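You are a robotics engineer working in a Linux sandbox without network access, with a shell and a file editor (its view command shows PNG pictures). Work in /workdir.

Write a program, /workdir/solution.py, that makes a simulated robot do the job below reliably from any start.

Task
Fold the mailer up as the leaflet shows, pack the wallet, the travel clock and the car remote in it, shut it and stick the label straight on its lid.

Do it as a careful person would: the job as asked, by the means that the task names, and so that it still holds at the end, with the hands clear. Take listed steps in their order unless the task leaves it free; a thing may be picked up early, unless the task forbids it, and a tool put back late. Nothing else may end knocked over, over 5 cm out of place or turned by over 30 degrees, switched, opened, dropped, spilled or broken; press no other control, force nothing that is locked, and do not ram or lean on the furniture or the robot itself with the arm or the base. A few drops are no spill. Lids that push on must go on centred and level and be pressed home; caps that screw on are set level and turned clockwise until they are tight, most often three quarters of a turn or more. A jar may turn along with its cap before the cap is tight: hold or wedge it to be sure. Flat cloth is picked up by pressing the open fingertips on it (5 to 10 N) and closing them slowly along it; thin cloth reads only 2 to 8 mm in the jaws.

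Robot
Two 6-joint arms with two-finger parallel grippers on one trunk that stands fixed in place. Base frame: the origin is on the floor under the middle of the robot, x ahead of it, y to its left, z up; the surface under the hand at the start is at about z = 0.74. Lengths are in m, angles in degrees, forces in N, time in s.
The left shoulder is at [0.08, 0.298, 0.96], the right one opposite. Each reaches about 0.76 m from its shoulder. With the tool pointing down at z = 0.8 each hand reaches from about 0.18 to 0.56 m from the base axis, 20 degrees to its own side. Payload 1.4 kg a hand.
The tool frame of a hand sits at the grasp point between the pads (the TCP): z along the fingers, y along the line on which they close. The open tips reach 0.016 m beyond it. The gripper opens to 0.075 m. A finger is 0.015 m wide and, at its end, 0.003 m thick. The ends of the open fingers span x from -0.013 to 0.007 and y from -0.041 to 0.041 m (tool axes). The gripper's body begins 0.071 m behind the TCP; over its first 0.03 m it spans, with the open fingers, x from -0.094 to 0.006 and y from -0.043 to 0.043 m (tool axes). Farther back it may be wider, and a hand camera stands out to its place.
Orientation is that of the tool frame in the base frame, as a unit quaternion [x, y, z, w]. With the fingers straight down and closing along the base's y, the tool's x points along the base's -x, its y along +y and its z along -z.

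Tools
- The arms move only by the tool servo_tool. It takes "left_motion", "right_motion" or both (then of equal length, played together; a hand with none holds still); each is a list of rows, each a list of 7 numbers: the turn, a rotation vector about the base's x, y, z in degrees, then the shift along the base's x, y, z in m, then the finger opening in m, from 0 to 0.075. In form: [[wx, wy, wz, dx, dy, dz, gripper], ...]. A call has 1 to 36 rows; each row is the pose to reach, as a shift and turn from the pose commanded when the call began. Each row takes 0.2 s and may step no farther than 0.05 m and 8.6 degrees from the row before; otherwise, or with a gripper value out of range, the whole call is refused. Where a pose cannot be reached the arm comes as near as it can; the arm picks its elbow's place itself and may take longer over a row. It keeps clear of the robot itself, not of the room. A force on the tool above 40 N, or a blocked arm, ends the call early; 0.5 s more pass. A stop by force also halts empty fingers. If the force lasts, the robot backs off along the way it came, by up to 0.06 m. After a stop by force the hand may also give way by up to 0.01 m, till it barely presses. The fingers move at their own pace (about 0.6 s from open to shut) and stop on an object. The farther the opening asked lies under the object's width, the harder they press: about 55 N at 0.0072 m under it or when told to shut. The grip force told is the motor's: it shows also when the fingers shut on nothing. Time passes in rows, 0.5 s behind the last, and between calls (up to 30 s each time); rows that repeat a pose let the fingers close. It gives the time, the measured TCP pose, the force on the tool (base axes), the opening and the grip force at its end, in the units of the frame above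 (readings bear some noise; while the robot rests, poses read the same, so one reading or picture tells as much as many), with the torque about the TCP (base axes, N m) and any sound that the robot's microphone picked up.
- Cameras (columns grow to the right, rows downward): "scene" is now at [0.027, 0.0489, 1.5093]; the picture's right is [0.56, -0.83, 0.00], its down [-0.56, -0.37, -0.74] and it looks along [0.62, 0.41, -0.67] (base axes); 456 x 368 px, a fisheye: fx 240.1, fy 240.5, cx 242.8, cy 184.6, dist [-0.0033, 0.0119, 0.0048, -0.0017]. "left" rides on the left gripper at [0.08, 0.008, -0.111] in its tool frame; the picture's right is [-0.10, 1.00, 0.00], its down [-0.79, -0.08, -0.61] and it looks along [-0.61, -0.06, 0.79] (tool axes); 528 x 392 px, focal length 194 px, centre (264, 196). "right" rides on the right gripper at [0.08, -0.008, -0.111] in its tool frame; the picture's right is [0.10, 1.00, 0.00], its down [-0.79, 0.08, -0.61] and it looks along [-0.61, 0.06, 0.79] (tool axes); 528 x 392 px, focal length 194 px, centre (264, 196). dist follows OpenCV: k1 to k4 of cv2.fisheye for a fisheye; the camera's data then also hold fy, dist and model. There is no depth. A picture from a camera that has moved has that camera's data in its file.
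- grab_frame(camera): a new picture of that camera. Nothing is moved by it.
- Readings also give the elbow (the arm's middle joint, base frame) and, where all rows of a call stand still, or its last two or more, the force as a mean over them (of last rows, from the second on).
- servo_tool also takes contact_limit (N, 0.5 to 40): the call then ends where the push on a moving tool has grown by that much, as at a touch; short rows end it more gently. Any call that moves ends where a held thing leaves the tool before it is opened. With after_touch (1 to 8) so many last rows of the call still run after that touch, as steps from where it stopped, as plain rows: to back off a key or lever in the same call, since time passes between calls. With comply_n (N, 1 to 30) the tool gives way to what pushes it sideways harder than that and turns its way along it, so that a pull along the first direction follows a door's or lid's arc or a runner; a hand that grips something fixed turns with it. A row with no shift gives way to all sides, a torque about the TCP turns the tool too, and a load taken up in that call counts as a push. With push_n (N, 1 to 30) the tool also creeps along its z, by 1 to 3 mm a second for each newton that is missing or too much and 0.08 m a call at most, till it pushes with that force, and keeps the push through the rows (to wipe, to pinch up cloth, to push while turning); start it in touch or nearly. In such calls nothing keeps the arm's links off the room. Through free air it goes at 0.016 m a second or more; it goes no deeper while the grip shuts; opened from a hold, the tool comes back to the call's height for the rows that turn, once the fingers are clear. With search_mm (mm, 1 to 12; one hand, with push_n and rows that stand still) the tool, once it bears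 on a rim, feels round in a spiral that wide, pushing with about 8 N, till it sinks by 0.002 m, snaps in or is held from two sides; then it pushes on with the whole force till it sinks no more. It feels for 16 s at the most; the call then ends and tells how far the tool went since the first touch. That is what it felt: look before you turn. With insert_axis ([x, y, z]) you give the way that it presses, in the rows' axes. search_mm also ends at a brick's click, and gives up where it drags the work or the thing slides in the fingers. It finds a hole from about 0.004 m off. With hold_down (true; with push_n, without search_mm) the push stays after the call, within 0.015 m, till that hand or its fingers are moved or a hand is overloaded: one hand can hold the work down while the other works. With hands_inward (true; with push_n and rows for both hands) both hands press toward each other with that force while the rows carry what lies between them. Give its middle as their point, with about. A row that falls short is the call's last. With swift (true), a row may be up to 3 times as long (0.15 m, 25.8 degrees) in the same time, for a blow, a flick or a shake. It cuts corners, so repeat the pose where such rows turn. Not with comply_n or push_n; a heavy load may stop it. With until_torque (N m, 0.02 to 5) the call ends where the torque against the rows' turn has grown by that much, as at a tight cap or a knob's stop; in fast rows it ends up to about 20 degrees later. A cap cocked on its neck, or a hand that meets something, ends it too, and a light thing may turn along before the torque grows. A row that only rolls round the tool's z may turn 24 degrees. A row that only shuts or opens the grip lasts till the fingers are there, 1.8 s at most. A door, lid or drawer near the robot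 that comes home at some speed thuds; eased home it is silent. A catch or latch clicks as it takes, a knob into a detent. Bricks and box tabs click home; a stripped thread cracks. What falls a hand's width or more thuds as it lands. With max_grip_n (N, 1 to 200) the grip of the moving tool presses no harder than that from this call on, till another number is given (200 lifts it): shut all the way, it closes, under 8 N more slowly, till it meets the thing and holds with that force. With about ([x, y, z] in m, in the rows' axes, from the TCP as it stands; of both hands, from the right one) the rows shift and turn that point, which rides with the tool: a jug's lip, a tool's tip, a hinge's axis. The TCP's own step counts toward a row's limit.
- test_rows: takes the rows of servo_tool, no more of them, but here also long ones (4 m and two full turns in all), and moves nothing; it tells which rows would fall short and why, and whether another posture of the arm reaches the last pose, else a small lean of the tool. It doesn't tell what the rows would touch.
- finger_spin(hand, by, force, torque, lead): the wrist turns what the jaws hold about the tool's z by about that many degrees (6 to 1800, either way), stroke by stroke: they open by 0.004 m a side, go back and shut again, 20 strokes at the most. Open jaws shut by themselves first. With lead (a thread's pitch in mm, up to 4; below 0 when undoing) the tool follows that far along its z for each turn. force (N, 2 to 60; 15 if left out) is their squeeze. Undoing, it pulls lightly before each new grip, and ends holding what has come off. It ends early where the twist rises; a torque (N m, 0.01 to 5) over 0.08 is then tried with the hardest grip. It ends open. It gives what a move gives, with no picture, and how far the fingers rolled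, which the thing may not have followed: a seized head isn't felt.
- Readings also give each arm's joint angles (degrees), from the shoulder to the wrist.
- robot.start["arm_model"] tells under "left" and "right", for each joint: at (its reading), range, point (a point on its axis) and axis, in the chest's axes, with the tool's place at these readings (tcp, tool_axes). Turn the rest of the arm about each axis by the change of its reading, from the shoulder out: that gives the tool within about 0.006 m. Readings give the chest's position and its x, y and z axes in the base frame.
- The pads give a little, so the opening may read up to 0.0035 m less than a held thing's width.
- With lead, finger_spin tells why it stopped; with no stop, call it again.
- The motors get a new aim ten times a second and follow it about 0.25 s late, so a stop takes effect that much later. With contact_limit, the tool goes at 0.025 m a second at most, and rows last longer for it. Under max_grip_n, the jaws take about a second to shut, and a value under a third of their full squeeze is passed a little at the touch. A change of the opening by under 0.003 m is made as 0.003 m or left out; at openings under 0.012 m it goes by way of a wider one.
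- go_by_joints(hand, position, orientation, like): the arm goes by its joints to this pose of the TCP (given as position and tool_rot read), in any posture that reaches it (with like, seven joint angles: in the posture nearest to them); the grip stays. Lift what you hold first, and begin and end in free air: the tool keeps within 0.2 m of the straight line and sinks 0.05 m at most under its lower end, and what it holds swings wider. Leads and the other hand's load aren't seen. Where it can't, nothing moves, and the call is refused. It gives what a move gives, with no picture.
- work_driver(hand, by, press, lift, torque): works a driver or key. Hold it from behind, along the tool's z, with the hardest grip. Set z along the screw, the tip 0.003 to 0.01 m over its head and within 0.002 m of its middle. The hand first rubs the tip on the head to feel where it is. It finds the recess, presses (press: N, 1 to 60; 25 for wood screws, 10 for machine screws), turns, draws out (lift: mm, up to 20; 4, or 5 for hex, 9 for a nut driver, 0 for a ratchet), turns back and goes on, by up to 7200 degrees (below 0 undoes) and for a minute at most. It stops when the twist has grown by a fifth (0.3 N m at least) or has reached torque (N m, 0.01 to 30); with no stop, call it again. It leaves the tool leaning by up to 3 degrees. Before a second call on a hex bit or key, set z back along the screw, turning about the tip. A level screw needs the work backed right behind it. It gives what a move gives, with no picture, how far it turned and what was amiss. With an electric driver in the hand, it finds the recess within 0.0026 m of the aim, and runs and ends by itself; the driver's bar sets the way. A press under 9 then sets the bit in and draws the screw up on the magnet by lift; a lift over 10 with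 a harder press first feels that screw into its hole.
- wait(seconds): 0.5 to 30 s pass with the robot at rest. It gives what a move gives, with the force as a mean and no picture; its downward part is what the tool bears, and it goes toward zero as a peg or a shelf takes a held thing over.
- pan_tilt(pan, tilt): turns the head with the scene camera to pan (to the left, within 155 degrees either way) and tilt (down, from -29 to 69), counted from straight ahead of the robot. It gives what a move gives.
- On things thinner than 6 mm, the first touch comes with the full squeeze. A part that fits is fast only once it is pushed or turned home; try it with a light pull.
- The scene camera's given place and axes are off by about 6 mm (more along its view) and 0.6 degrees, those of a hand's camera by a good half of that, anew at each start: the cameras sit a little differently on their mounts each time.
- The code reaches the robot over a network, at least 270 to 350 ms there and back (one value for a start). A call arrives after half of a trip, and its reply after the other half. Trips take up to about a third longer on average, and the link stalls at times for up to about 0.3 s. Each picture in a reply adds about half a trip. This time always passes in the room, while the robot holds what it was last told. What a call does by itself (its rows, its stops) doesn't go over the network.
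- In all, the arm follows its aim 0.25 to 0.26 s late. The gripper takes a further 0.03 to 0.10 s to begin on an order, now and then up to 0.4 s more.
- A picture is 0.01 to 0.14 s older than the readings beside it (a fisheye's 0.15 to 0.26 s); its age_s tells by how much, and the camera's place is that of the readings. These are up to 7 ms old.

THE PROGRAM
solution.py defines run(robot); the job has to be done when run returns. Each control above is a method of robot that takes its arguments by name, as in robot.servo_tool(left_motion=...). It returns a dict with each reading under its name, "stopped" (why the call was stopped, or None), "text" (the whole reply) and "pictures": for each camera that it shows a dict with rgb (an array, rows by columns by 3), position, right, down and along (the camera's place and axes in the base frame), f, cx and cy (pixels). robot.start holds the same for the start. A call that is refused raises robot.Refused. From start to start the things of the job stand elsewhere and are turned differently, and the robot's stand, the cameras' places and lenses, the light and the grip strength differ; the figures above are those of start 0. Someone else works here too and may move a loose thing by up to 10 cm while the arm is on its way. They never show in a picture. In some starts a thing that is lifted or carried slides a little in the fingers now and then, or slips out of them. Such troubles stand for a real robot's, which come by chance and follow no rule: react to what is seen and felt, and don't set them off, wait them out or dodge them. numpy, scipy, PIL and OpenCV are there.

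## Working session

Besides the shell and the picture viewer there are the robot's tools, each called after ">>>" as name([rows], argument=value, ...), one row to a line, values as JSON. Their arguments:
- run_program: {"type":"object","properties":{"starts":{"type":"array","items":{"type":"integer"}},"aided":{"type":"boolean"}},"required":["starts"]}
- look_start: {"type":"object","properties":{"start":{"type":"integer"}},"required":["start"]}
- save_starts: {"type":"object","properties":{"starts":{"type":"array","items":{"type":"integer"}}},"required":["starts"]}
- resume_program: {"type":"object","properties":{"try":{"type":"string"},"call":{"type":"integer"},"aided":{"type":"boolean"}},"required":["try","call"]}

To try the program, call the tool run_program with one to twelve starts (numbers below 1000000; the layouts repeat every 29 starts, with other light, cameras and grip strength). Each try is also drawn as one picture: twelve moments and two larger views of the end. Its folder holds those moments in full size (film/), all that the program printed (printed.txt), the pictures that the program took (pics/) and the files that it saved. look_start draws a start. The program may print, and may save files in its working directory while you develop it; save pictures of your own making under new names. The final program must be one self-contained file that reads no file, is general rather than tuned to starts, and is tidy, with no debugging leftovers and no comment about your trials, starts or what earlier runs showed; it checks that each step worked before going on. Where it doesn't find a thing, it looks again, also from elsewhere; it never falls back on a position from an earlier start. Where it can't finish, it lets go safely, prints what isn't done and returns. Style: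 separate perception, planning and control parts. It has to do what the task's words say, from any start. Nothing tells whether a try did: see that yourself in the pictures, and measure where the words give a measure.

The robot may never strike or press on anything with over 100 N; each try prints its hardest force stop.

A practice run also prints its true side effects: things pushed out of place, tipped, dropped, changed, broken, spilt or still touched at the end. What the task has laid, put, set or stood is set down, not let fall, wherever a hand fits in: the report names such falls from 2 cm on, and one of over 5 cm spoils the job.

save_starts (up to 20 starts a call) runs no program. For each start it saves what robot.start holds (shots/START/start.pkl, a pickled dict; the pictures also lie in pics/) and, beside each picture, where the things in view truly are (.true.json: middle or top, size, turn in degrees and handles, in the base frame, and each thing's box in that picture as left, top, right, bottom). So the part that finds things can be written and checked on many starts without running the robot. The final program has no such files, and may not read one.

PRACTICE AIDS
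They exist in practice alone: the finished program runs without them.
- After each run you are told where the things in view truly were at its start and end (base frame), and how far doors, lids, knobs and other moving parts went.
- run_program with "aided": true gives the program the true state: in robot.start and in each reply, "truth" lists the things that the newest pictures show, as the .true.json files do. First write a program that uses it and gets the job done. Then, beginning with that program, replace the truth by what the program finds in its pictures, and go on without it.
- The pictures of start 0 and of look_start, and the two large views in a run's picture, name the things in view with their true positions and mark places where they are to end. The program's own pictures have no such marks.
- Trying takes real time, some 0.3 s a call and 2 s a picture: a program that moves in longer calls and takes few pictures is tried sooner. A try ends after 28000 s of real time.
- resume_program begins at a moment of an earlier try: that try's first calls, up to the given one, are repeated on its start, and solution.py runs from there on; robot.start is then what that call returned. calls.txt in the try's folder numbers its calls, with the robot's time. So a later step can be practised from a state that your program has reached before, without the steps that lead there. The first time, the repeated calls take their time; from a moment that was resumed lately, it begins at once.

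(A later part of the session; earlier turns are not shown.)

```bash
cd /workdir && cat dev/devrun.py && cat src/4_control.py
```

```text
"""dev run: logs, compares vision with the truth, may put the truth in its place, checkpoints"""
import os,traceback
TN={'mailer front wall':'front','mailer back wall':'back','mailer lid':'lid','mailer tuck flap':'tuck'}
for _s in('left','right'): TN.update({f'mailer {_s} outer wall':f'{_s} outer',f'mailer {_s} wall top':f'{_s} top',f'mailer {_s} inner wall':f'{_s} inner',f'mailer {_s} lid wing':f'{_s} wing',f'mailer {_s} back ear':f'{_s} back ear',f'mailer {_s} front ear':f'{_s} front ear'})
TI={'wallet':'wallet','clock':'travel clock','remote':'car remote','label':'label','mailer':'mailer'}
def short(n): return ''.join(w[0] for w in n.split()) if ' ' in n else n[:2]
Aim.stay=0; Rig.gentle=set()
def devrun(robot,upto=99,aid=True,ck=None,k=None,after=None,replan=False,patience=3):
    r=W.Rec(robot); out=open('dev.txt','w',buffering=1); S={'G':None,'k':0}
    def log(*a): print(f'{r.n:3d} {r.time:5.0f}',*a,file=out)
    r.log=log
    if ck:
        job,S=pickle.load(open(ck,'rb')); job.rig.robot=r; job.planner.stages=work_stages(); r.n=S['n']; S['k']=S['k'] if k is None else k; replan and job.planner.plan_places()
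    else: job=Job(r)
    def tp(n):
        t=r.truth.get(TI[n])
        if not t: return None
        p=np.array([1000*t['centre'][0],1000*t['centre'][1],t['yaw']-90*(n in ITEM_SIZES)])
        if S['G'] is not None:
            a,b=S['G']; p=np.r_[to_world(a,to_local(b,p*[1,1,0]))[:2],p[2]+a[2]-b[2]]
        return p
    def tf(since): return {TN[n]:t['now'] for n,t in r.truth.items() if n in TN and t['at']>=since}
    def fs(F): return ' '.join(f'{short(n)}={v:.0f}' for n,v in F.items() if abs(v)>2.5 and not (job.folds[n]==90 and abs(v-90)<6.5 and ' ' in n and 'wing' not in n))
    def track(self,pictures,scans):
        before=(job.poses['mailer'].copy(),dict(job.folds),set(job.world.loose)); t0=time.process_time(); ok=TRACK(self,pictures,scans); F=tf(r.n-2); P=tp('mailer')
        r.mark('look',dict(before=before,scans={k:list(v) for k,v in scans.items()},pose=P,folds=F,got=(job.poses['mailer'],dict(job.folds)),holds=list(job.holds),places=[(p.axes,p.origin,p.tint) for p in pictures],arms=[np.concatenate(x) for x in zip(*(h.spheres() for h in job.hands.values()))],table=job.world.table))
        if P is None: log('look',ok,job.poses['mailer'].round(),f'sh {self.share:.2f}',fs(job.folds)); return ok
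        d=pose_change(P,job.poses['mailer']); bad={n:job.folds[n]-v for n,v in F.items() if abs(job.folds[n]-v)>4}
        log('look',list(scans),P.round(),'moved',pose_change(before[0],P).round(),'true',fs(F),'| est',fs({n:job.folds[n] for n in {*scans,*job.world.loose} if n not in F}),'| err',d.round(1),fs(bad),f'sh {self.share:.2f} {time.process_time()-t0:.1f}s','' if ok else 'LOST')
        if aid:
            if np.abs(d*[1,1,2]).max()>3: job.poses['mailer']=P
            job.folds.update({n:F[n] for n in bad}); ok=True
        CK(); return ok
    def CK():
        S['n']=r.n; job.rig.robot=None; st=job.planner.stages; job.planner.stages=None; pickle.dump((job,S),open(f'cl{r.n}.pkl','wb')); job.rig.robot=r; job.planner.stages=st
    job.__class__.CK=staticmethod(CK)
    def close(self,name,side):
        b=job.poses[name]; ok=CLOSE(self,name,side); P=tp(name)
        if P is not None:
            e=lambda p:(lambda d:np.r_[d[:2],wrap(d[2],180)].round(1))(pose_change(P,p)); log('close',name,ok,round(float(self.score),2),'scene err',e(b),'err',e(job.poses[name]))
        return ok
    TRACK,CLOSE=Eyes.track_mailer,Eyes.close_up; Eyes.track_mailer=track; Eyes.close_up=close
    def traced(cls,name,f=lambda *a:a):
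        g=getattr(cls,name)
        def h(self,*a,**k):
            log('>',name,*f(*a)); return g(self,*a,**k)
        setattr(cls,name,h)
    traced(Worker,'back_off'); traced(Preparer,'put_aside',lambda n,s:[n]); traced(Preparer,'carry',lambda n,s,a:[n,s,a[1].point.round(),'w',round(job.hands[s].width,1)]); traced(Planner,'raking'); traced(Planner,'drag_stroke',lambda ro:[ro[0].round(),ro[-1].round()])
    SIB,FSL=Eyes.sees_in_box,Eyes.find_stuck_label
    def rel(n):
        L,M=r.truth.get(TI[n]),r.truth['mailer']
        if L and r.n-L['at']<4: return to_local(np.array([1000*M['centre'][0],1000*M['centre'][1],M['yaw']]),np.array(L['centre'])*1000-TABLE_TOP).round(1),round(wrap(L['yaw']-M['yaw'],180)),'tilt',L.get('tilt'),L.get('foot_top_z')
        return ('unseen',)
    def sib(self,n): ok=SIB(self,n); log('in box',n,ok,round(float(self.score),2),*rel(n)); return ok
    def fsl(self,g): x=FSL(self,g); log('label',None if x is None else pose_change(g,x).round(1),round(float(self.score),2),*rel('label')); return x
    Eyes.sees_in_box,Eyes.find_stuck_label=sib,fsl
    TRIM=Rig.trim; BO=Worker.back_off; S.setdefault('bo',0)
    def trim(self,side,d,**k):
        h=self.hands[side]; a=(d@h.miss()).round(1); f=np.linalg.norm(h.aim.force); t=fs(tf(r.n)); TRIM(self,side,d,**k); log('   trim',a,'>',(d@h.miss()).round(1),f'F {f:.1f}>{np.linalg.norm(h.aim.force):.1f}',t,'>',fs(tf(r.n)))
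    Rig.trim=trim
    def attempt(self,step,*a):
        try: step(*a); return True
        except Trouble as e:
            log('   INTERRUPTED',e); S['bo']+=1
            if S['bo']>patience: raise RuntimeError('too many interruptions')
            self.back_off(); return False
    Worker.attempt=attempt
    steps=job.steps(); res='OK'
    try:
        for k in range(S['k'],min(upto,len(steps))):
            title,f=steps[k]; S.update(k=k,n=r.n); job.rig.robot=None; pickle.dump((job,S),open(f'ck{k}.pkl','wb')); job.rig.robot=r; log('==',k,title)
            f()
            if k==1:
                T=tp('mailer'); log('cal',job.eyes.misfits.round(1),job.eyes.calibration.errors.round(1),len(job.eyes.calibration.placings))
                if T is not None: S['G']=(job.poses['mailer'].copy(),T); log('gauge',pose_change(T,job.poses['mailer']).round(1))
            if k==2: log('places',{k:tuple(map(int,v)) for k,v in job.planner.places.items()})
        if after: after(job,r,log)
    except Exception as e:
        res=f'FAIL {title}: {e!r}'; log(res,traceback.format_exc() if not isinstance(e,Trouble) else '')
    try: job.back_off(); job.eyes.pictures('scene',*SIDES); log('end',' '.join(f'{short(n)}={v:.0f}' for n,v in tf(r.n-2).items()),*rel('label')); job.park()
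    except Exception as e: log('park',repr(e))
    print(res,round(r.time)); log('END',res)

def snap(job,r,log,tag,side=None,cams=('scene',)):
    job.eyes.pictures(*cams); F={TN[n]:t['now'] for n,t in r.truth.items() if n in TN and t['at']>=r.n-len(cams)+1}; tab=''
    if side and job.folds[part(side,'outer')]!=90 and all(part(side,n) in F for n in('outer','top','inner')):
        o,t,i=(F[part(side,n)] for n in('outer','top','inner')); tab='tab '+str(([98,1.5]+72*cs(o)+6*cs(o+t)+73*cs(o+t+i)).round(1))
    log(tag,' '.join(f'{short(n)}={v:.0f}' for n,v in F.items() if abs(v)>2.5 and not(job.folds[n]==90 and ' ' in n and 'wing' not in n)),tab,*(() if side is None else ('miss',(job.hands[side].miss()@frame(job.poses['mailer'])[0]).round(1),'w',round(job.hands[side].width,1),r.last[NAME[side]+'_gripper_force'],r.last[NAME[side]+'_contact_force'])))


# ======================================================================================================================
# Control
# ======================================================================================================================

NOTHING = np.zeros((0, 4))


class Hand:
    """One arm: its readings, its last waypoint and what its motors were last told.

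    The joints are springs with friction. The motors are told to go beyond a waypoint by what the wanted force bends the
    arm, and to lead in the way that each joint last turned.
    """

    LAG = np.array([0.15, 0.28, 0.24, 0.17, 0.22, 0.2])

    def __init__(self, side):
        self.side, self.name = side, NAME[side]
        self.arm = self.nominal = Arm(side)
        self.load = NOTHING

    def read(self, reply):
        self.pose = (Rotation.from_quat(reply[f'{self.name}_tool_rot']).as_matrix(),
                     1000 * np.array(reply[f'{self.name}_position']) - TABLE_TOP)
        joints = np.delete(reply[f'{self.name}_joint angles'], 2) - [0, 0, 0, 0, 90, 0]
        self.motors = (joints * [self.side, 1, 1, 1, self.side, self.side] + self.nominal.solve(*self.pose)) / 2
        self.width = 1000 * reply[f'{self.name}_width']

    def rest(self, grip):
        """Takes the measured pose as the commanded one."""
        self.sent, self.lead, self.grip = self.nominal.solve(*self.pose), np.zeros(6), grip
        self.settle(self.arm.from_motors(self.sent))

    def settle(self, q):
        R, p = self.arm.tool(q)
        self.q, self.aim = q, Aim(p, R, self.grip, depth=16)

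    def bent_motors(self):
        """The motors' angles, less what the links give under the load that the motors' springs show."""
        return self.motors - Arm.SAG * (self.sent - self.LAG * self.lead - self.motors) / (Arm.GIVE - Arm.SAG)

    def tool(self):
        return self.arm.tool(self.arm.from_motors(self.bent_motors()))

    def miss(self):
        """The way from where the tool's point is to where it should be."""
        R, p = self.tool()
        return self.aim.point - p - R @ self.aim.at

    def spheres(self):
        return self.arm.spheres(self.q, max(self.grip, self.width), self.load)

    def solve(self, R, p):
        q = self.arm.solve(R, p).clip(Arm.LOW, Arm.HIGH)
        if np.linalg.norm(self.arm.tool(q)[1] - p, axis=-1).max() > 10:
            raise Trouble(f'the {self.name} hand cannot reach that far')
        return q

    def steps(self, q, grip, torques=0):
        """Rows of motor angles and opening that go through joint angles."""
        rows = []
        for joints, motors in zip(q, self.arm.to_motors(q) + Arm.GIVE * torques):
            self.lead, self.q = np.clip(self.lead + (joints - self.q) / 0.08, -1, 1), joints
            rows.append([*(motors + self.LAG * self.lead).clip(Arm.LOW + [-1, -1, 5, -1, -1, -1], Arm.HIGH + 1), grip])
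        self.grip = grip
        return rows

    def rows_for(self, aim):
        (R0, p0), (R, p) = self.aim.tool, aim.tool
        effort = np.r_[aim.force - self.aim.force, 10 * (aim.torque - self.aim.torque)]
        need = max(np.linalg.norm(p - p0) / aim.pace, np.linalg.norm(turn_between(R0, R)) / 6, np.linalg.norm(effort) / 2.5)
        return max(1, int(np.ceil(need - 1e-6)))

    def straight_to(self, aim, count, dwell):
        share = np.minimum(np.arange(1, count + dwell + 1) / count, 1)[:, None]
        R0, p0 = self.aim.tool
        R = rotation(share * turn_between(R0, aim.axes)) @ R0
        point, force, torque = (a + share * (b - a) for a, b in ((p0 + R0 @ aim.at, aim.point), (self.aim.force, aim.force),
                                                                 (self.aim.torque, aim.torque)))
        q = self.solve(R, point - R @ aim.at)
        rows = self.steps(q, aim.grip, self.arm.torques(self.arm.links(q), point, force, torque))
        self.aim = aim
        return rows

    def by_joints(self, route, grip, pace):
        rows = []
        for a, b in zip(route, route[1:]):
            R, p = self.arm.tool(np.linspace(a, b, 11))
            need = max(np.linalg.norm(np.diff(p, axis=0), axis=1).max() / pace,
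                       np.linalg.norm(turn_between(R[:-1], R[1:]), axis=1).max() / 7.5)
            count = int(np.ceil(10 * need + 0.5))
            share = np.minimum(np.arange(1, count + 2) / (count - 0.5), 1)[:, None]
            rows += self.steps(a + share * (b - a), grip)
        self.settle(route[-1])
        return rows


class Rig:
    """Both arms and the cameras."""

    def __init__(self, robot, world):
        self.robot, self.world = robot, world
        self.hands = {side: Hand(side) for side in SIDES}
        self.clicks = 0
        self.gentle = set()                 # the hands whose grip is limited
        self.read(robot.start)
        for hand in self.hands.values():
            hand.rest(hand.width)
            self.anchor(hand)

    def read(self, reply):
        self.clicks += str(reply.get('heard', '')).count('click')
        for hand in self.hands.values():
            hand.read(reply)

    def grab(self, camera):
        name = NAME.get(camera, camera)
        return self.robot.grab_frame(camera=name)['pictures'][name]

    def turn_head(self, pan, tilt):
        self.read(self.robot.pan_tilt(pan=pan, tilt=tilt))
        self.read(self.robot.wait(seconds=0.5))

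    def anchor(self, hand):
        """Makes sure of the commanded pose, from which all rows count. The hand is in free air."""
        R, p = hand.nominal.tool(hand.sent)
        self.read(self.robot.go_by_joints(hand=hand.name, position=((p + TABLE_TOP) / 1000).tolist(),
                                          orientation=Rotation.from_matrix(R).as_quat().tolist()))
        hand.adrift = False

    def play(self, rows, **options):
        """Sends each hand's rows of motor angles and opening. The shorter list waits at its end."""
        count = max(map(len, rows.values()))
        tracks = {side: np.array([[*self.hands[side].sent, r[0][6]], *r] + [r[-1]] * (count - len(r))) for side, r in rows.items()}
        splits = np.ones(count)
        for side, track in tracks.items():
            R, p = self.hands[side].nominal.tool(track[:, :6])
            splits = np.max([splits, np.linalg.norm(np.diff(p, axis=0), axis=1) / 45,
                             np.linalg.norm(turn_between(R[:-1], R[1:]), axis=1) / 8.2], axis=0)
        times = np.concatenate([n + np.arange(1, k + 1) / k for n, k in enumerate(np.ceil(splits).astype(int))])
        tracks = {side: np.stack([np.interp(times, np.arange(count + 1), column) for column in track.T], 1)
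                  for side, track in tracks.items()}
        while count := min(36, *map(len, tracks.values())):
            done = self.send({side: track[:count] for side, track in tracks.items()}, options)
            tracks = {side: track[done:] for side, track in tracks.items()}

    def send(self, tracks, options):
        """One call. Gives the number of rows done: after a slip from the jaws the rest is still to do."""
        motions = {}
        for side, track in tracks.items():
            hand = self.hands[side]
            (R0, p0), (R, p) = hand.nominal.tool(hand.sent), hand.nominal.tool(track[:, :6])
            motions[f'{hand.name}_motion'] = np.hstack([turn_between(R0, R), (p - p0) / 1000, track[:, 6:].clip(0, 75) / 1000]).tolist()
            hand.sent = track[-1, :6]
        if 'max_grip_n' in options:
            self.gentle |= set(tracks)
        elif self.gentle & set(tracks):
            options, self.gentle = {**options, 'max_grip_n': 200}, self.gentle - set(tracks)
        reply = self.robot.servo_tool(**motions, **options)
        self.read(reply)
        stop = reply['stopped'] or next((key for key in reply if 'out of reach' in key), None)
        if not stop:
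            return len(track)
        if 'held thing' not in stop or any(len(self.hands[side].load) for side in tracks):
            for hand in self.hands.values():
                hand.rest(hand.grip if hand.width > hand.grip else hand.width)
                hand.adrift = True
            raise Trouble(stop)
        done, back = int(re.search(r'row (\d+)', stop)[1]), {}
        for side, hand in self.hands.items():
            goal = tracks[side][done - 1] if side in tracks else [*hand.sent, hand.grip]
            hand.sent = hand.nominal.solve(*hand.pose)
            back[side] = list(np.linspace([*hand.sent, goal[6]], goal, 6)[1:])
        self.play(back)
        return done

    def move(self, plans, **options):
        """Takes hands straight through their waypoints; in step if they have equally many."""
        plans = {side: aims for side, aims in plans.items() if aims}
        groups = [list(plans)] if len(set(map(len, plans.values()))) == 1 else [[side] for side in plans]
        rows = {side: [] for side in plans}
        try:
            for group in groups:
                for aims in zip(*(plans[side] for side in group)):
                    count = max(self.hands[side].rows_for(aim) for side, aim in zip(group, aims))
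                    for side, aim in zip(group, aims):
                        rows[side] += self.hands[side].straight_to(aim, count, max(a.dwell for a in aims))
        except Trouble:
            for hand in self.hands.values():
                hand.settle(hand.arm.from_motors(hand.motors))
            raise
        if rows:
            self.play(rows, **options)

    def follow(self, side, aims, **options):
        """Takes a hand through waypoints, and sees to it that it gets to those with a stay."""
        start = 0
        for count, aim in enumerate(aims, 1):
            if aim.stay:
                self.move({side: aims[start:count]})
                self.trim(side, unit(aim.force)[None], limit=1 + 2 * np.linalg.norm(aim.force))
                self.read(self.robot.wait(seconds=aim.stay))
                start = count
        self.move({side: aims[start:]}, **options)

    def travel(self, side, aim, but=(), pace=35):
        """Takes a hand through free air to a waypoint."""
        hand = self.hands[side]
        route = arm_route(hand, hand.solve(*aim.tool), max(aim.grip, hand.width), self.world.obstacles(but), self.hands[-side])
        rows = hand.by_joints(route, aim.grip, pace)
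        self.play({side: rows + rows[-1:] * aim.dwell})
        if hand.adrift:
            self.anchor(hand)

    def trim(self, side, directions, tolerance=2, limit=12):
        """Corrects the force of the last waypoint till the tool's point is there, as seen along some directions."""
        hand = self.hands[side]
        for _ in range(3):
            miss = directions @ hand.miss()
            if np.linalg.norm(miss) < tolerance:
                break
            levers = hand.arm.torques(hand.arm.links(hand.q), hand.aim.point, directions)
            give = 1000 * (levers * np.radians(Arm.GIVE)) @ levers.T
            force = hand.aim.force + np.linalg.solve(give, miss) @ directions
            self.move({side: [hand.aim.but(force=force * min(1, limit / np.linalg.norm(force)), dwell=2)]})

    def set_down(self, side):
        """Lowers what a hand carries till it touches something."""
        hand = self.hands[side]
        R, p = hand.tool()
        hand.settle(hand.arm.solve(R, p))
        with contextlib.suppress(Trouble):
            self.move({side: [Aim((*p[:2], 20), R, hand.grip, depth=16, pace=5)]}, contact_limit=5)

    def withdraw(self, side):
        """Eases off, lets go and draws the fingers back, wherever they are."""
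        hand = self.hands[side]
        if len(hand.load) and hand.width > 20:
            self.set_down(side)
        R, p = hand.tool()
        here = Aim(p, R, hand.grip, depth=16, dwell=1)
        opened = here.but(grip=min(75, hand.width + 14), dwell=3)
        ways = [opened.shifted(way, dwell=0) for way in (-70 * R[:, 2], (0, 0, 70), -30 * R[:, 2])]
        hand.load = NOTHING
        hand.settle(hand.arm.solve(R, p))
        self.move({side: [here, opened] + [way for way in ways if hand.arm.slack(hand.arm.solve(*way.tool)) > 1][:1]})
```

```bash
cd /workdir && sed -n '62,98p' runs/115_start6/dev.txt | cut -c1-250; echo; sed -n '78,90p' runs/115_start8/dev.txt | cut -c1-250; echo; sed -n '54,104p' runs/115_start18/dev.txt | cut -c1-250
```

```text
351   959 look [] [421.  34. -91.] moved [-4. -1. -1.] true ba=90 fr=91 | est  | err [ 1.1 -2.1  0.2] rt=6 ri=-5 sh 0.63 0.1s 
356   968 look [] [422.  34. -91.] moved [-0.  2. -0.] true  | est ba=88 fr=90 | err [0.4 0.2 0.5] rt=6 ri=-5 sh 0.67 0.1s 
361   984 close remote True 0.87 scene err [ 6.1 -2.3 -4.6] err [1.8 0.7 1.8]
362   988    STOP stopped in row 12 (right hand): the force on the tool passed its limit at 40 N (the readings are from after th
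362   988    INTERRUPTED stopped in row 12 (right hand): the force on the tool passed its limit at 40 N (the readings are from after the stop); the commanded pose is now the measured one
362   988 > back_off
371  1004 look [] [422.  34. -91.] moved [-0. -0. -0.] true  | est ba=89 fr=90 | err [0.5 0.3 0.5] rt=6 ri=-5 sh 0.73 0.1s 
372  1004 in box remote False 0.0 [338. -29.   8.] -88 tilt 0 [0.74, 0.756]
377  1020 close remote True 0.88 scene err [ 7.2 -2.  -5.1] err [ 2.3  1.1 -3.4]
379  1026 > carry remote 1 [429.  -3.  92.] w 33.1
386  1047 look [] [422.  34. -91.] moved [-0. -0. -1.] true  | est ba=89 fr=90 | err [ 0.3 -0.5  0.7] rt=6 ri=-5 sh 0.71 0.1s 
387  1047 in box remote True 0.32 [39. -0. 11.] -90 tilt 0 [0.743, 0.759]
387  1047 == 9 pack the clock
392  1063 close clock True 0.89 scene err [1.5 5.6 3. ] err [ 1.8 -1.3  0.8]
394  1070 > carry clock -1 [429.  62.  92.] w 49.0
401  1098 look [] [421.  34. -91.] moved [-1.  0. -1.] true ba=90 | est fr=89 | err [0.9 1.  0.4] rt=6 ri=-5 sh 0.69 0.1s 
402  1098 in box clock True 0.51 [-28.  -5.  11.] -90 tilt 0 [0.743, 0.759]
402  1098 == 10 pack the wallet
407  1114 close wallet True 0.72 scene err [-3.3  0.1  0.2] err [-0.1  1.4  0.2]
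409  1120 > carry wallet -1 [421.  29.  91.] w 48.6
416  1143 look [] [419.  34. -91.] moved [-3. -1. -0.] true ba=90 | est fr=88 | err [0.7 0.4 0.6] rt=6 ri=-5 sh 0.70 0.1s 
417  1143 in box wallet True 0.88 [-4.  8. 28.] 1 tilt 0 [0.759, 0.776]
417  1143 == 11 fold the wings
425  1159 look [] [411.  -2. -98.] moved [1. 3. 0.] true ba=90 fr=90 | est  | err [ 0.4 -3.3  1.1] rt=6 ri=-5 sh 0.68 0.1s 
430  1169 look [] [408.  -5. -98.] moved [-3.  0. -1.] true  | est ba=89 fr=90 | err [ 1.4 -0.1 -0.1] rt=6 ri=-5 sh 0.72 0.1s 
437  1194    trim [-4.5] > [0.2] F 3.0>1.1 rw=157 ba=90 fr=90 > rw=150 ba=90 fr=90
445  1211 look ['right wing'] [408.  -5. -98.] moved [-1.  0.  0.] true rw=87 | est ba=88 fr=90 | err [ 1.5 -0.6  0.2] rt=6 ri=-5 sh 0.69 0.2s 
452  1235    trim [-3.9] > [-0.2] F 3.0>0.9 rw=87 lw=158 ba=90 fr=90 > rw=87 lw=153 ba=90 fr=90
460  1252 look ['left wing'] [408.  -5. -98.] moved [-1.  1. -0.] true rw=87 lw=89 | est li=3 ba=88 fr=90 | err [ 2.  -1.   0.2] rt=6 ri=-5 sh 0.69 0.2s 
460  1252 == 12 shut the lid
467  1292    trim [-0.5 -0. ] > [-0.5 -0. ] F 2.3>2.3 rw=87 lw=75 ba=90 tu=113 > rw=87 lw=75 ba=90 tu=113
470  1306    trim [-0.3] > [-0.3] F 4.0>4.0 rw=89 lw=89 ba=91 li=70 fr=90 tu=114 > rw=89 lw=89 ba=91 li=70 fr=90 tu=114
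477  1321 look ['lid'] [415. -10. -94.] moved [ 5. -4.  4.] true rw=89 lw=89 ba=91 li=91 fr=89 tu=88 | est  | err [ 1.1 -0.7  0.1] rt=6 ri=-5 li=-6 sh 0.74 0.2s 
477  1321 FAIL shut the lid: Trouble('the lid panel does not stay folded') 
477  1321 > back_off
480  1321 end ro=90 rt=84 li=90 lt=90 ri=95 lo=90 li=91 fr=89 [186.5 168.   75. ] -15 tilt 0 [0.815, 0.816]
482  1334 END FAIL shut the lid: Trouble('the lid panel does not stay folded')

400  1147 look [] [412. -25. -96.] moved [0. 3. 1.] true rt=82 ri=98 | est ba=88 fr=90 | err [-0.4  0.9 -1.2] rt=8 ri=-8 sh 0.71 0.1s 
405  1170    trim [-1.] > [-1.] F 3.0>3.0 rw=150 ba=90 rt=82 ri=98 > rw=150 ba=90 rt=82 ri=98
413  1187 look ['right wing'] [412. -25. -97.] moved [ 0. -1.  0.] true rw=86 rt=82 ri=98 | est ba=87 fr=90 li=3 | err [-0.4  1.4 -0.2] rt=8 ri=-8 sh 0.71 0.2s 
420  1212    trim [-3.] > [-0.1] F 3.0>1.3 rw=86 ba=90 lw=156 fr=90 > rw=86 ba=90 lw=151 fr=90
428  1230 look ['left wing'] [412. -25. -97.] moved [ 0. -1.  0.] true rw=86 lw=88 rt=82 ri=98 | est ba=88 fr=90 li=3 | err [-0.8  1.2 -0.5] rt=8 ri=-8 sh 0.68 0.2s 
428  1230 == 12 shut the lid
437  1274    trim [1.5 2.9] > [0.8 1.3] F 2.3>1.7 rw=86 tu=112 ba=90 lw=72 rt=82 > rw=86 tu=111 ba=90 lw=72 rt=82
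443  1292    trim [7.] > [3.8] F 4.0>0.2 rw=89 tu=114 li=74 ba=91 lw=89 rt=82 ri=98 fr=90 > rw=89 tu=112 li=72 ba=91 lw=89 rt=82 ri=98 fr=90
450  1308 look ['lid'] [416. -29. -95.] moved [ 5. -5.  2.] true rw=89 tu=88 li=91 lw=89 rt=82 ri=98 fr=89 | est ba=89 | err [-2.1 -1.8 -0.4] li=-7 rt=8 ri=-8 sh 0.72 0.2s 
450  1308 FAIL shut the lid: Trouble('the lid panel does not stay folded') 
450  1308 > back_off
453  1308 end li=91 ro=90 rt=82 ri=98 li=90 lt=90 lo=90 fr=89 [301.8 256.3  75. ] 19 tilt 0 [0.815, 0.816]
455  1321 END FAIL shut the lid: Trouble('the lid panel does not stay folded')

325   875 look [] [424.  37. -89.] moved [1. 4. 1.] true  | est ba=87 fr=90 | err [ 0.8 -1.8 -0.6] rt=6 ri=-6 sh 0.70 0.1s 
328   886 > put_aside remote
331   891 close remote True 0.68 scene err [-1. -5.  4.] err [ 1.5 -7.6  0.3]
333   897 > carry remote 1 [ 293. -153.    6.] w 33.1
341   922 look [] [424.  37. -89.] moved [-1.  2.  1.] true  | est ba=88 fr=89 | err [-0.3 -2.1 -0.3] rt=6 ri=-6 sh 0.74 0.1s 
342   922 in box remote False 0.0 [ 196. -137.    8.] -29 tilt 0 [0.74, 0.756]
345   934 > put_aside remote
348   940 close remote True 0.71 scene err [ 1.4  2.7 -6.6] err [0.8 0.5 0.3]
350   946 > carry remote 1 [ 298. -145.    6.] w 33.1
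358   967 look [] [424.  37. -89.] moved [0. 2. 0.] true  | est ba=88 fr=90 | err [ 0.  -1.5 -0.5] rt=6 ri=-6 sh 0.74 0.1s 
359   967 in box remote False 0.0 [ 187. -134.    8.] -29 tilt 0 [0.74, 0.756]
362   978 > put_aside remote
365   984 close remote True 0.73 scene err [ 1.6  2.6 -5.7] err [-0.3  0.4 -3.2]
367   990 > carry remote 1 [ 298. -145.    6.] w 33.5
375  1011 look [] [424.  37. -89.] moved [-0.  1.  0.] true  | est ba=89 fr=90 | err [-0.2 -1.7 -0.5] rt=6 ri=-6 sh 0.74 0.1s 
376  1011 in box remote False 0.0 [ 187. -133.    8.] -27 tilt 0 [0.74, 0.756]
381  1029 close remote True 0.55 scene err [ 1.9  2.9 -3.5] err [-0.4 -2.6  1.6]
383  1036 > carry remote 1 [431.  -3.  92.] w 33.1
390  1056 look [] [424.  37. -89.] moved [0. 2. 0.] true  | est ba=88 fr=89 | err [ 0.2 -3.1 -0.3] rt=6 ri=-6 sh 0.73 0.1s 
391  1056 in box remote True 0.32 [43.  8. 11.] -90 tilt 0 [0.743, 0.759]
391  1056 == 9 pack the clock
396  1072 close clock False 0.0 scene err [-54.3 -50.6   2.7] err [-54.3 -50.6   2.7]
400  1081 close clock True 0.8 scene err [3.1 4.3 0.9] err [ 5.6 -6.1 -0.2]
402  1087 > carry clock -1 [431.  62.  92.] w 49.1
409  1111 look [] [424.  37. -89.] moved [-0.  3.  0.] true  | est ba=88 fr=90 | err [ 0.3 -1.6 -0.3] rt=6 ri=-6 sh 0.72 0.1s 
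410  1111 in box clock True 0.56 [-27.  -4.  11.] -90 tilt 0 [0.743, 0.759]
410  1111 == 10 pack the wallet
415  1127 close wallet True 0.78 scene err [ 0.7 -2.4  0.4] err [ 4.8 -2.7 -0.5]
417  1133 > carry wallet -1 [424.  29.  91.] w 48.8
424  1158 look [] [422.  38. -89.] moved [-2.  3.  0.] true ba=89 | est fr=89 | err [-0.1 -1.5  0.3] rt=6 ri=-6 sh 0.74 0.1s 
425  1158 in box wallet True 0.81 [-5.  9. 28.] 0 tilt 0 [0.759, 0.776]
425  1158 == 11 fold the wings
433  1175 look [] [412.  -0. -97.] moved [2. 5. 1.] true ba=90 fr=90 | est  | err [-0.5 -4.6  0.2] rt=6 ri=-6 sh 0.67 0.1s 
438  1184 look [] [411.  -1. -97.] moved [-0.  4. -0.] true  | est ba=88 fr=90 | err [-0.  -2.8 -0.3] rt=6 ri=-6 sh 0.75 0.1s 
443  1206    trim [1.] > [1.] F 3.0>3.0 ba=90 fr=90 rw=150 > ba=90 fr=90 rw=150
451  1223 look ['right wing'] [411.  -2. -97.] moved [0. 2. 0.] true rw=86 | est ba=88 fr=90 | err [ 0.1 -0.7 -0. ] rt=6 ri=-6 sh 0.72 0.2s 
456  1245    trim [-1.7] > [-1.7] F 3.0>3.0 lw=155 ba=90 fr=90 rw=86 > lw=155 ba=90 fr=90 rw=86
464  1262 look ['left wing'] [411.  -1. -97.] moved [-0.  2.  0.] true lw=89 rw=86 | est ba=87 li=3 fr=89 | err [ 0.7 -2.2  0.2] rt=6 ri=-6 sh 0.73 0.2s 
464  1262 == 12 shut the lid
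474  1306    trim [0.2 4.6] > [-1.6 -2. ] F 2.3>1.2 lw=74 ba=90 fr=90 tu=118 rw=86 > lw=74 ba=90 fr=90 tu=110 rw=86
477  1320    trim [0.2] > [0.2] F 4.0>4.0 lw=89 ba=91 li=71 fr=90 tu=115 rw=89 > lw=89 ba=91 li=71 fr=90 tu=115 rw=89
484  1336 look ['lid'] [416.  -7. -94.] moved [ 4. -4.  3.] true lw=89 li=91 fr=89 tu=88 rw=89 | est ba=89 | err [-0.1 -3.2 -0.4] rt=6 ri=-6 sh 0.74 0.2s 
484  1336 == 13 stick the label on
486  1340 close label True 0.66 scene err [-0.3 -2.8 -0.9] err [-0.9 -2.  -0.2]
489  1351 close label False 0.37 scene err [ 23.4 -24.7  16.8] err [ 23.4 -24.7  16.8]
500  1381 look [] [416.  -7. -94.] moved [0. 3. 0.] true li=92 fr=89 | est rw=90 ba=90 lw=90 | err [ 0.6 -1.2 -0.4] rt=6 ri=-6 sh 0.74 0.1s 
503  1381 label None 0.0 [248.5 -40.5  44. ] -11 tilt 70 [0.74, 0.828]
503  1381 FAIL stick the label on: Trouble('the label is not on the lid') 
503  1381 > back_off
506  1381 end lo=90 lt=90 li=90 li=92 fr=89 ro=90 rt=84 ri=96 [248.5 -40.5  44. ] -11 tilt 70 [0.74, 0.828]
508  1394 END FAIL stick the label on: Trouble('the label is not on the lid')
```

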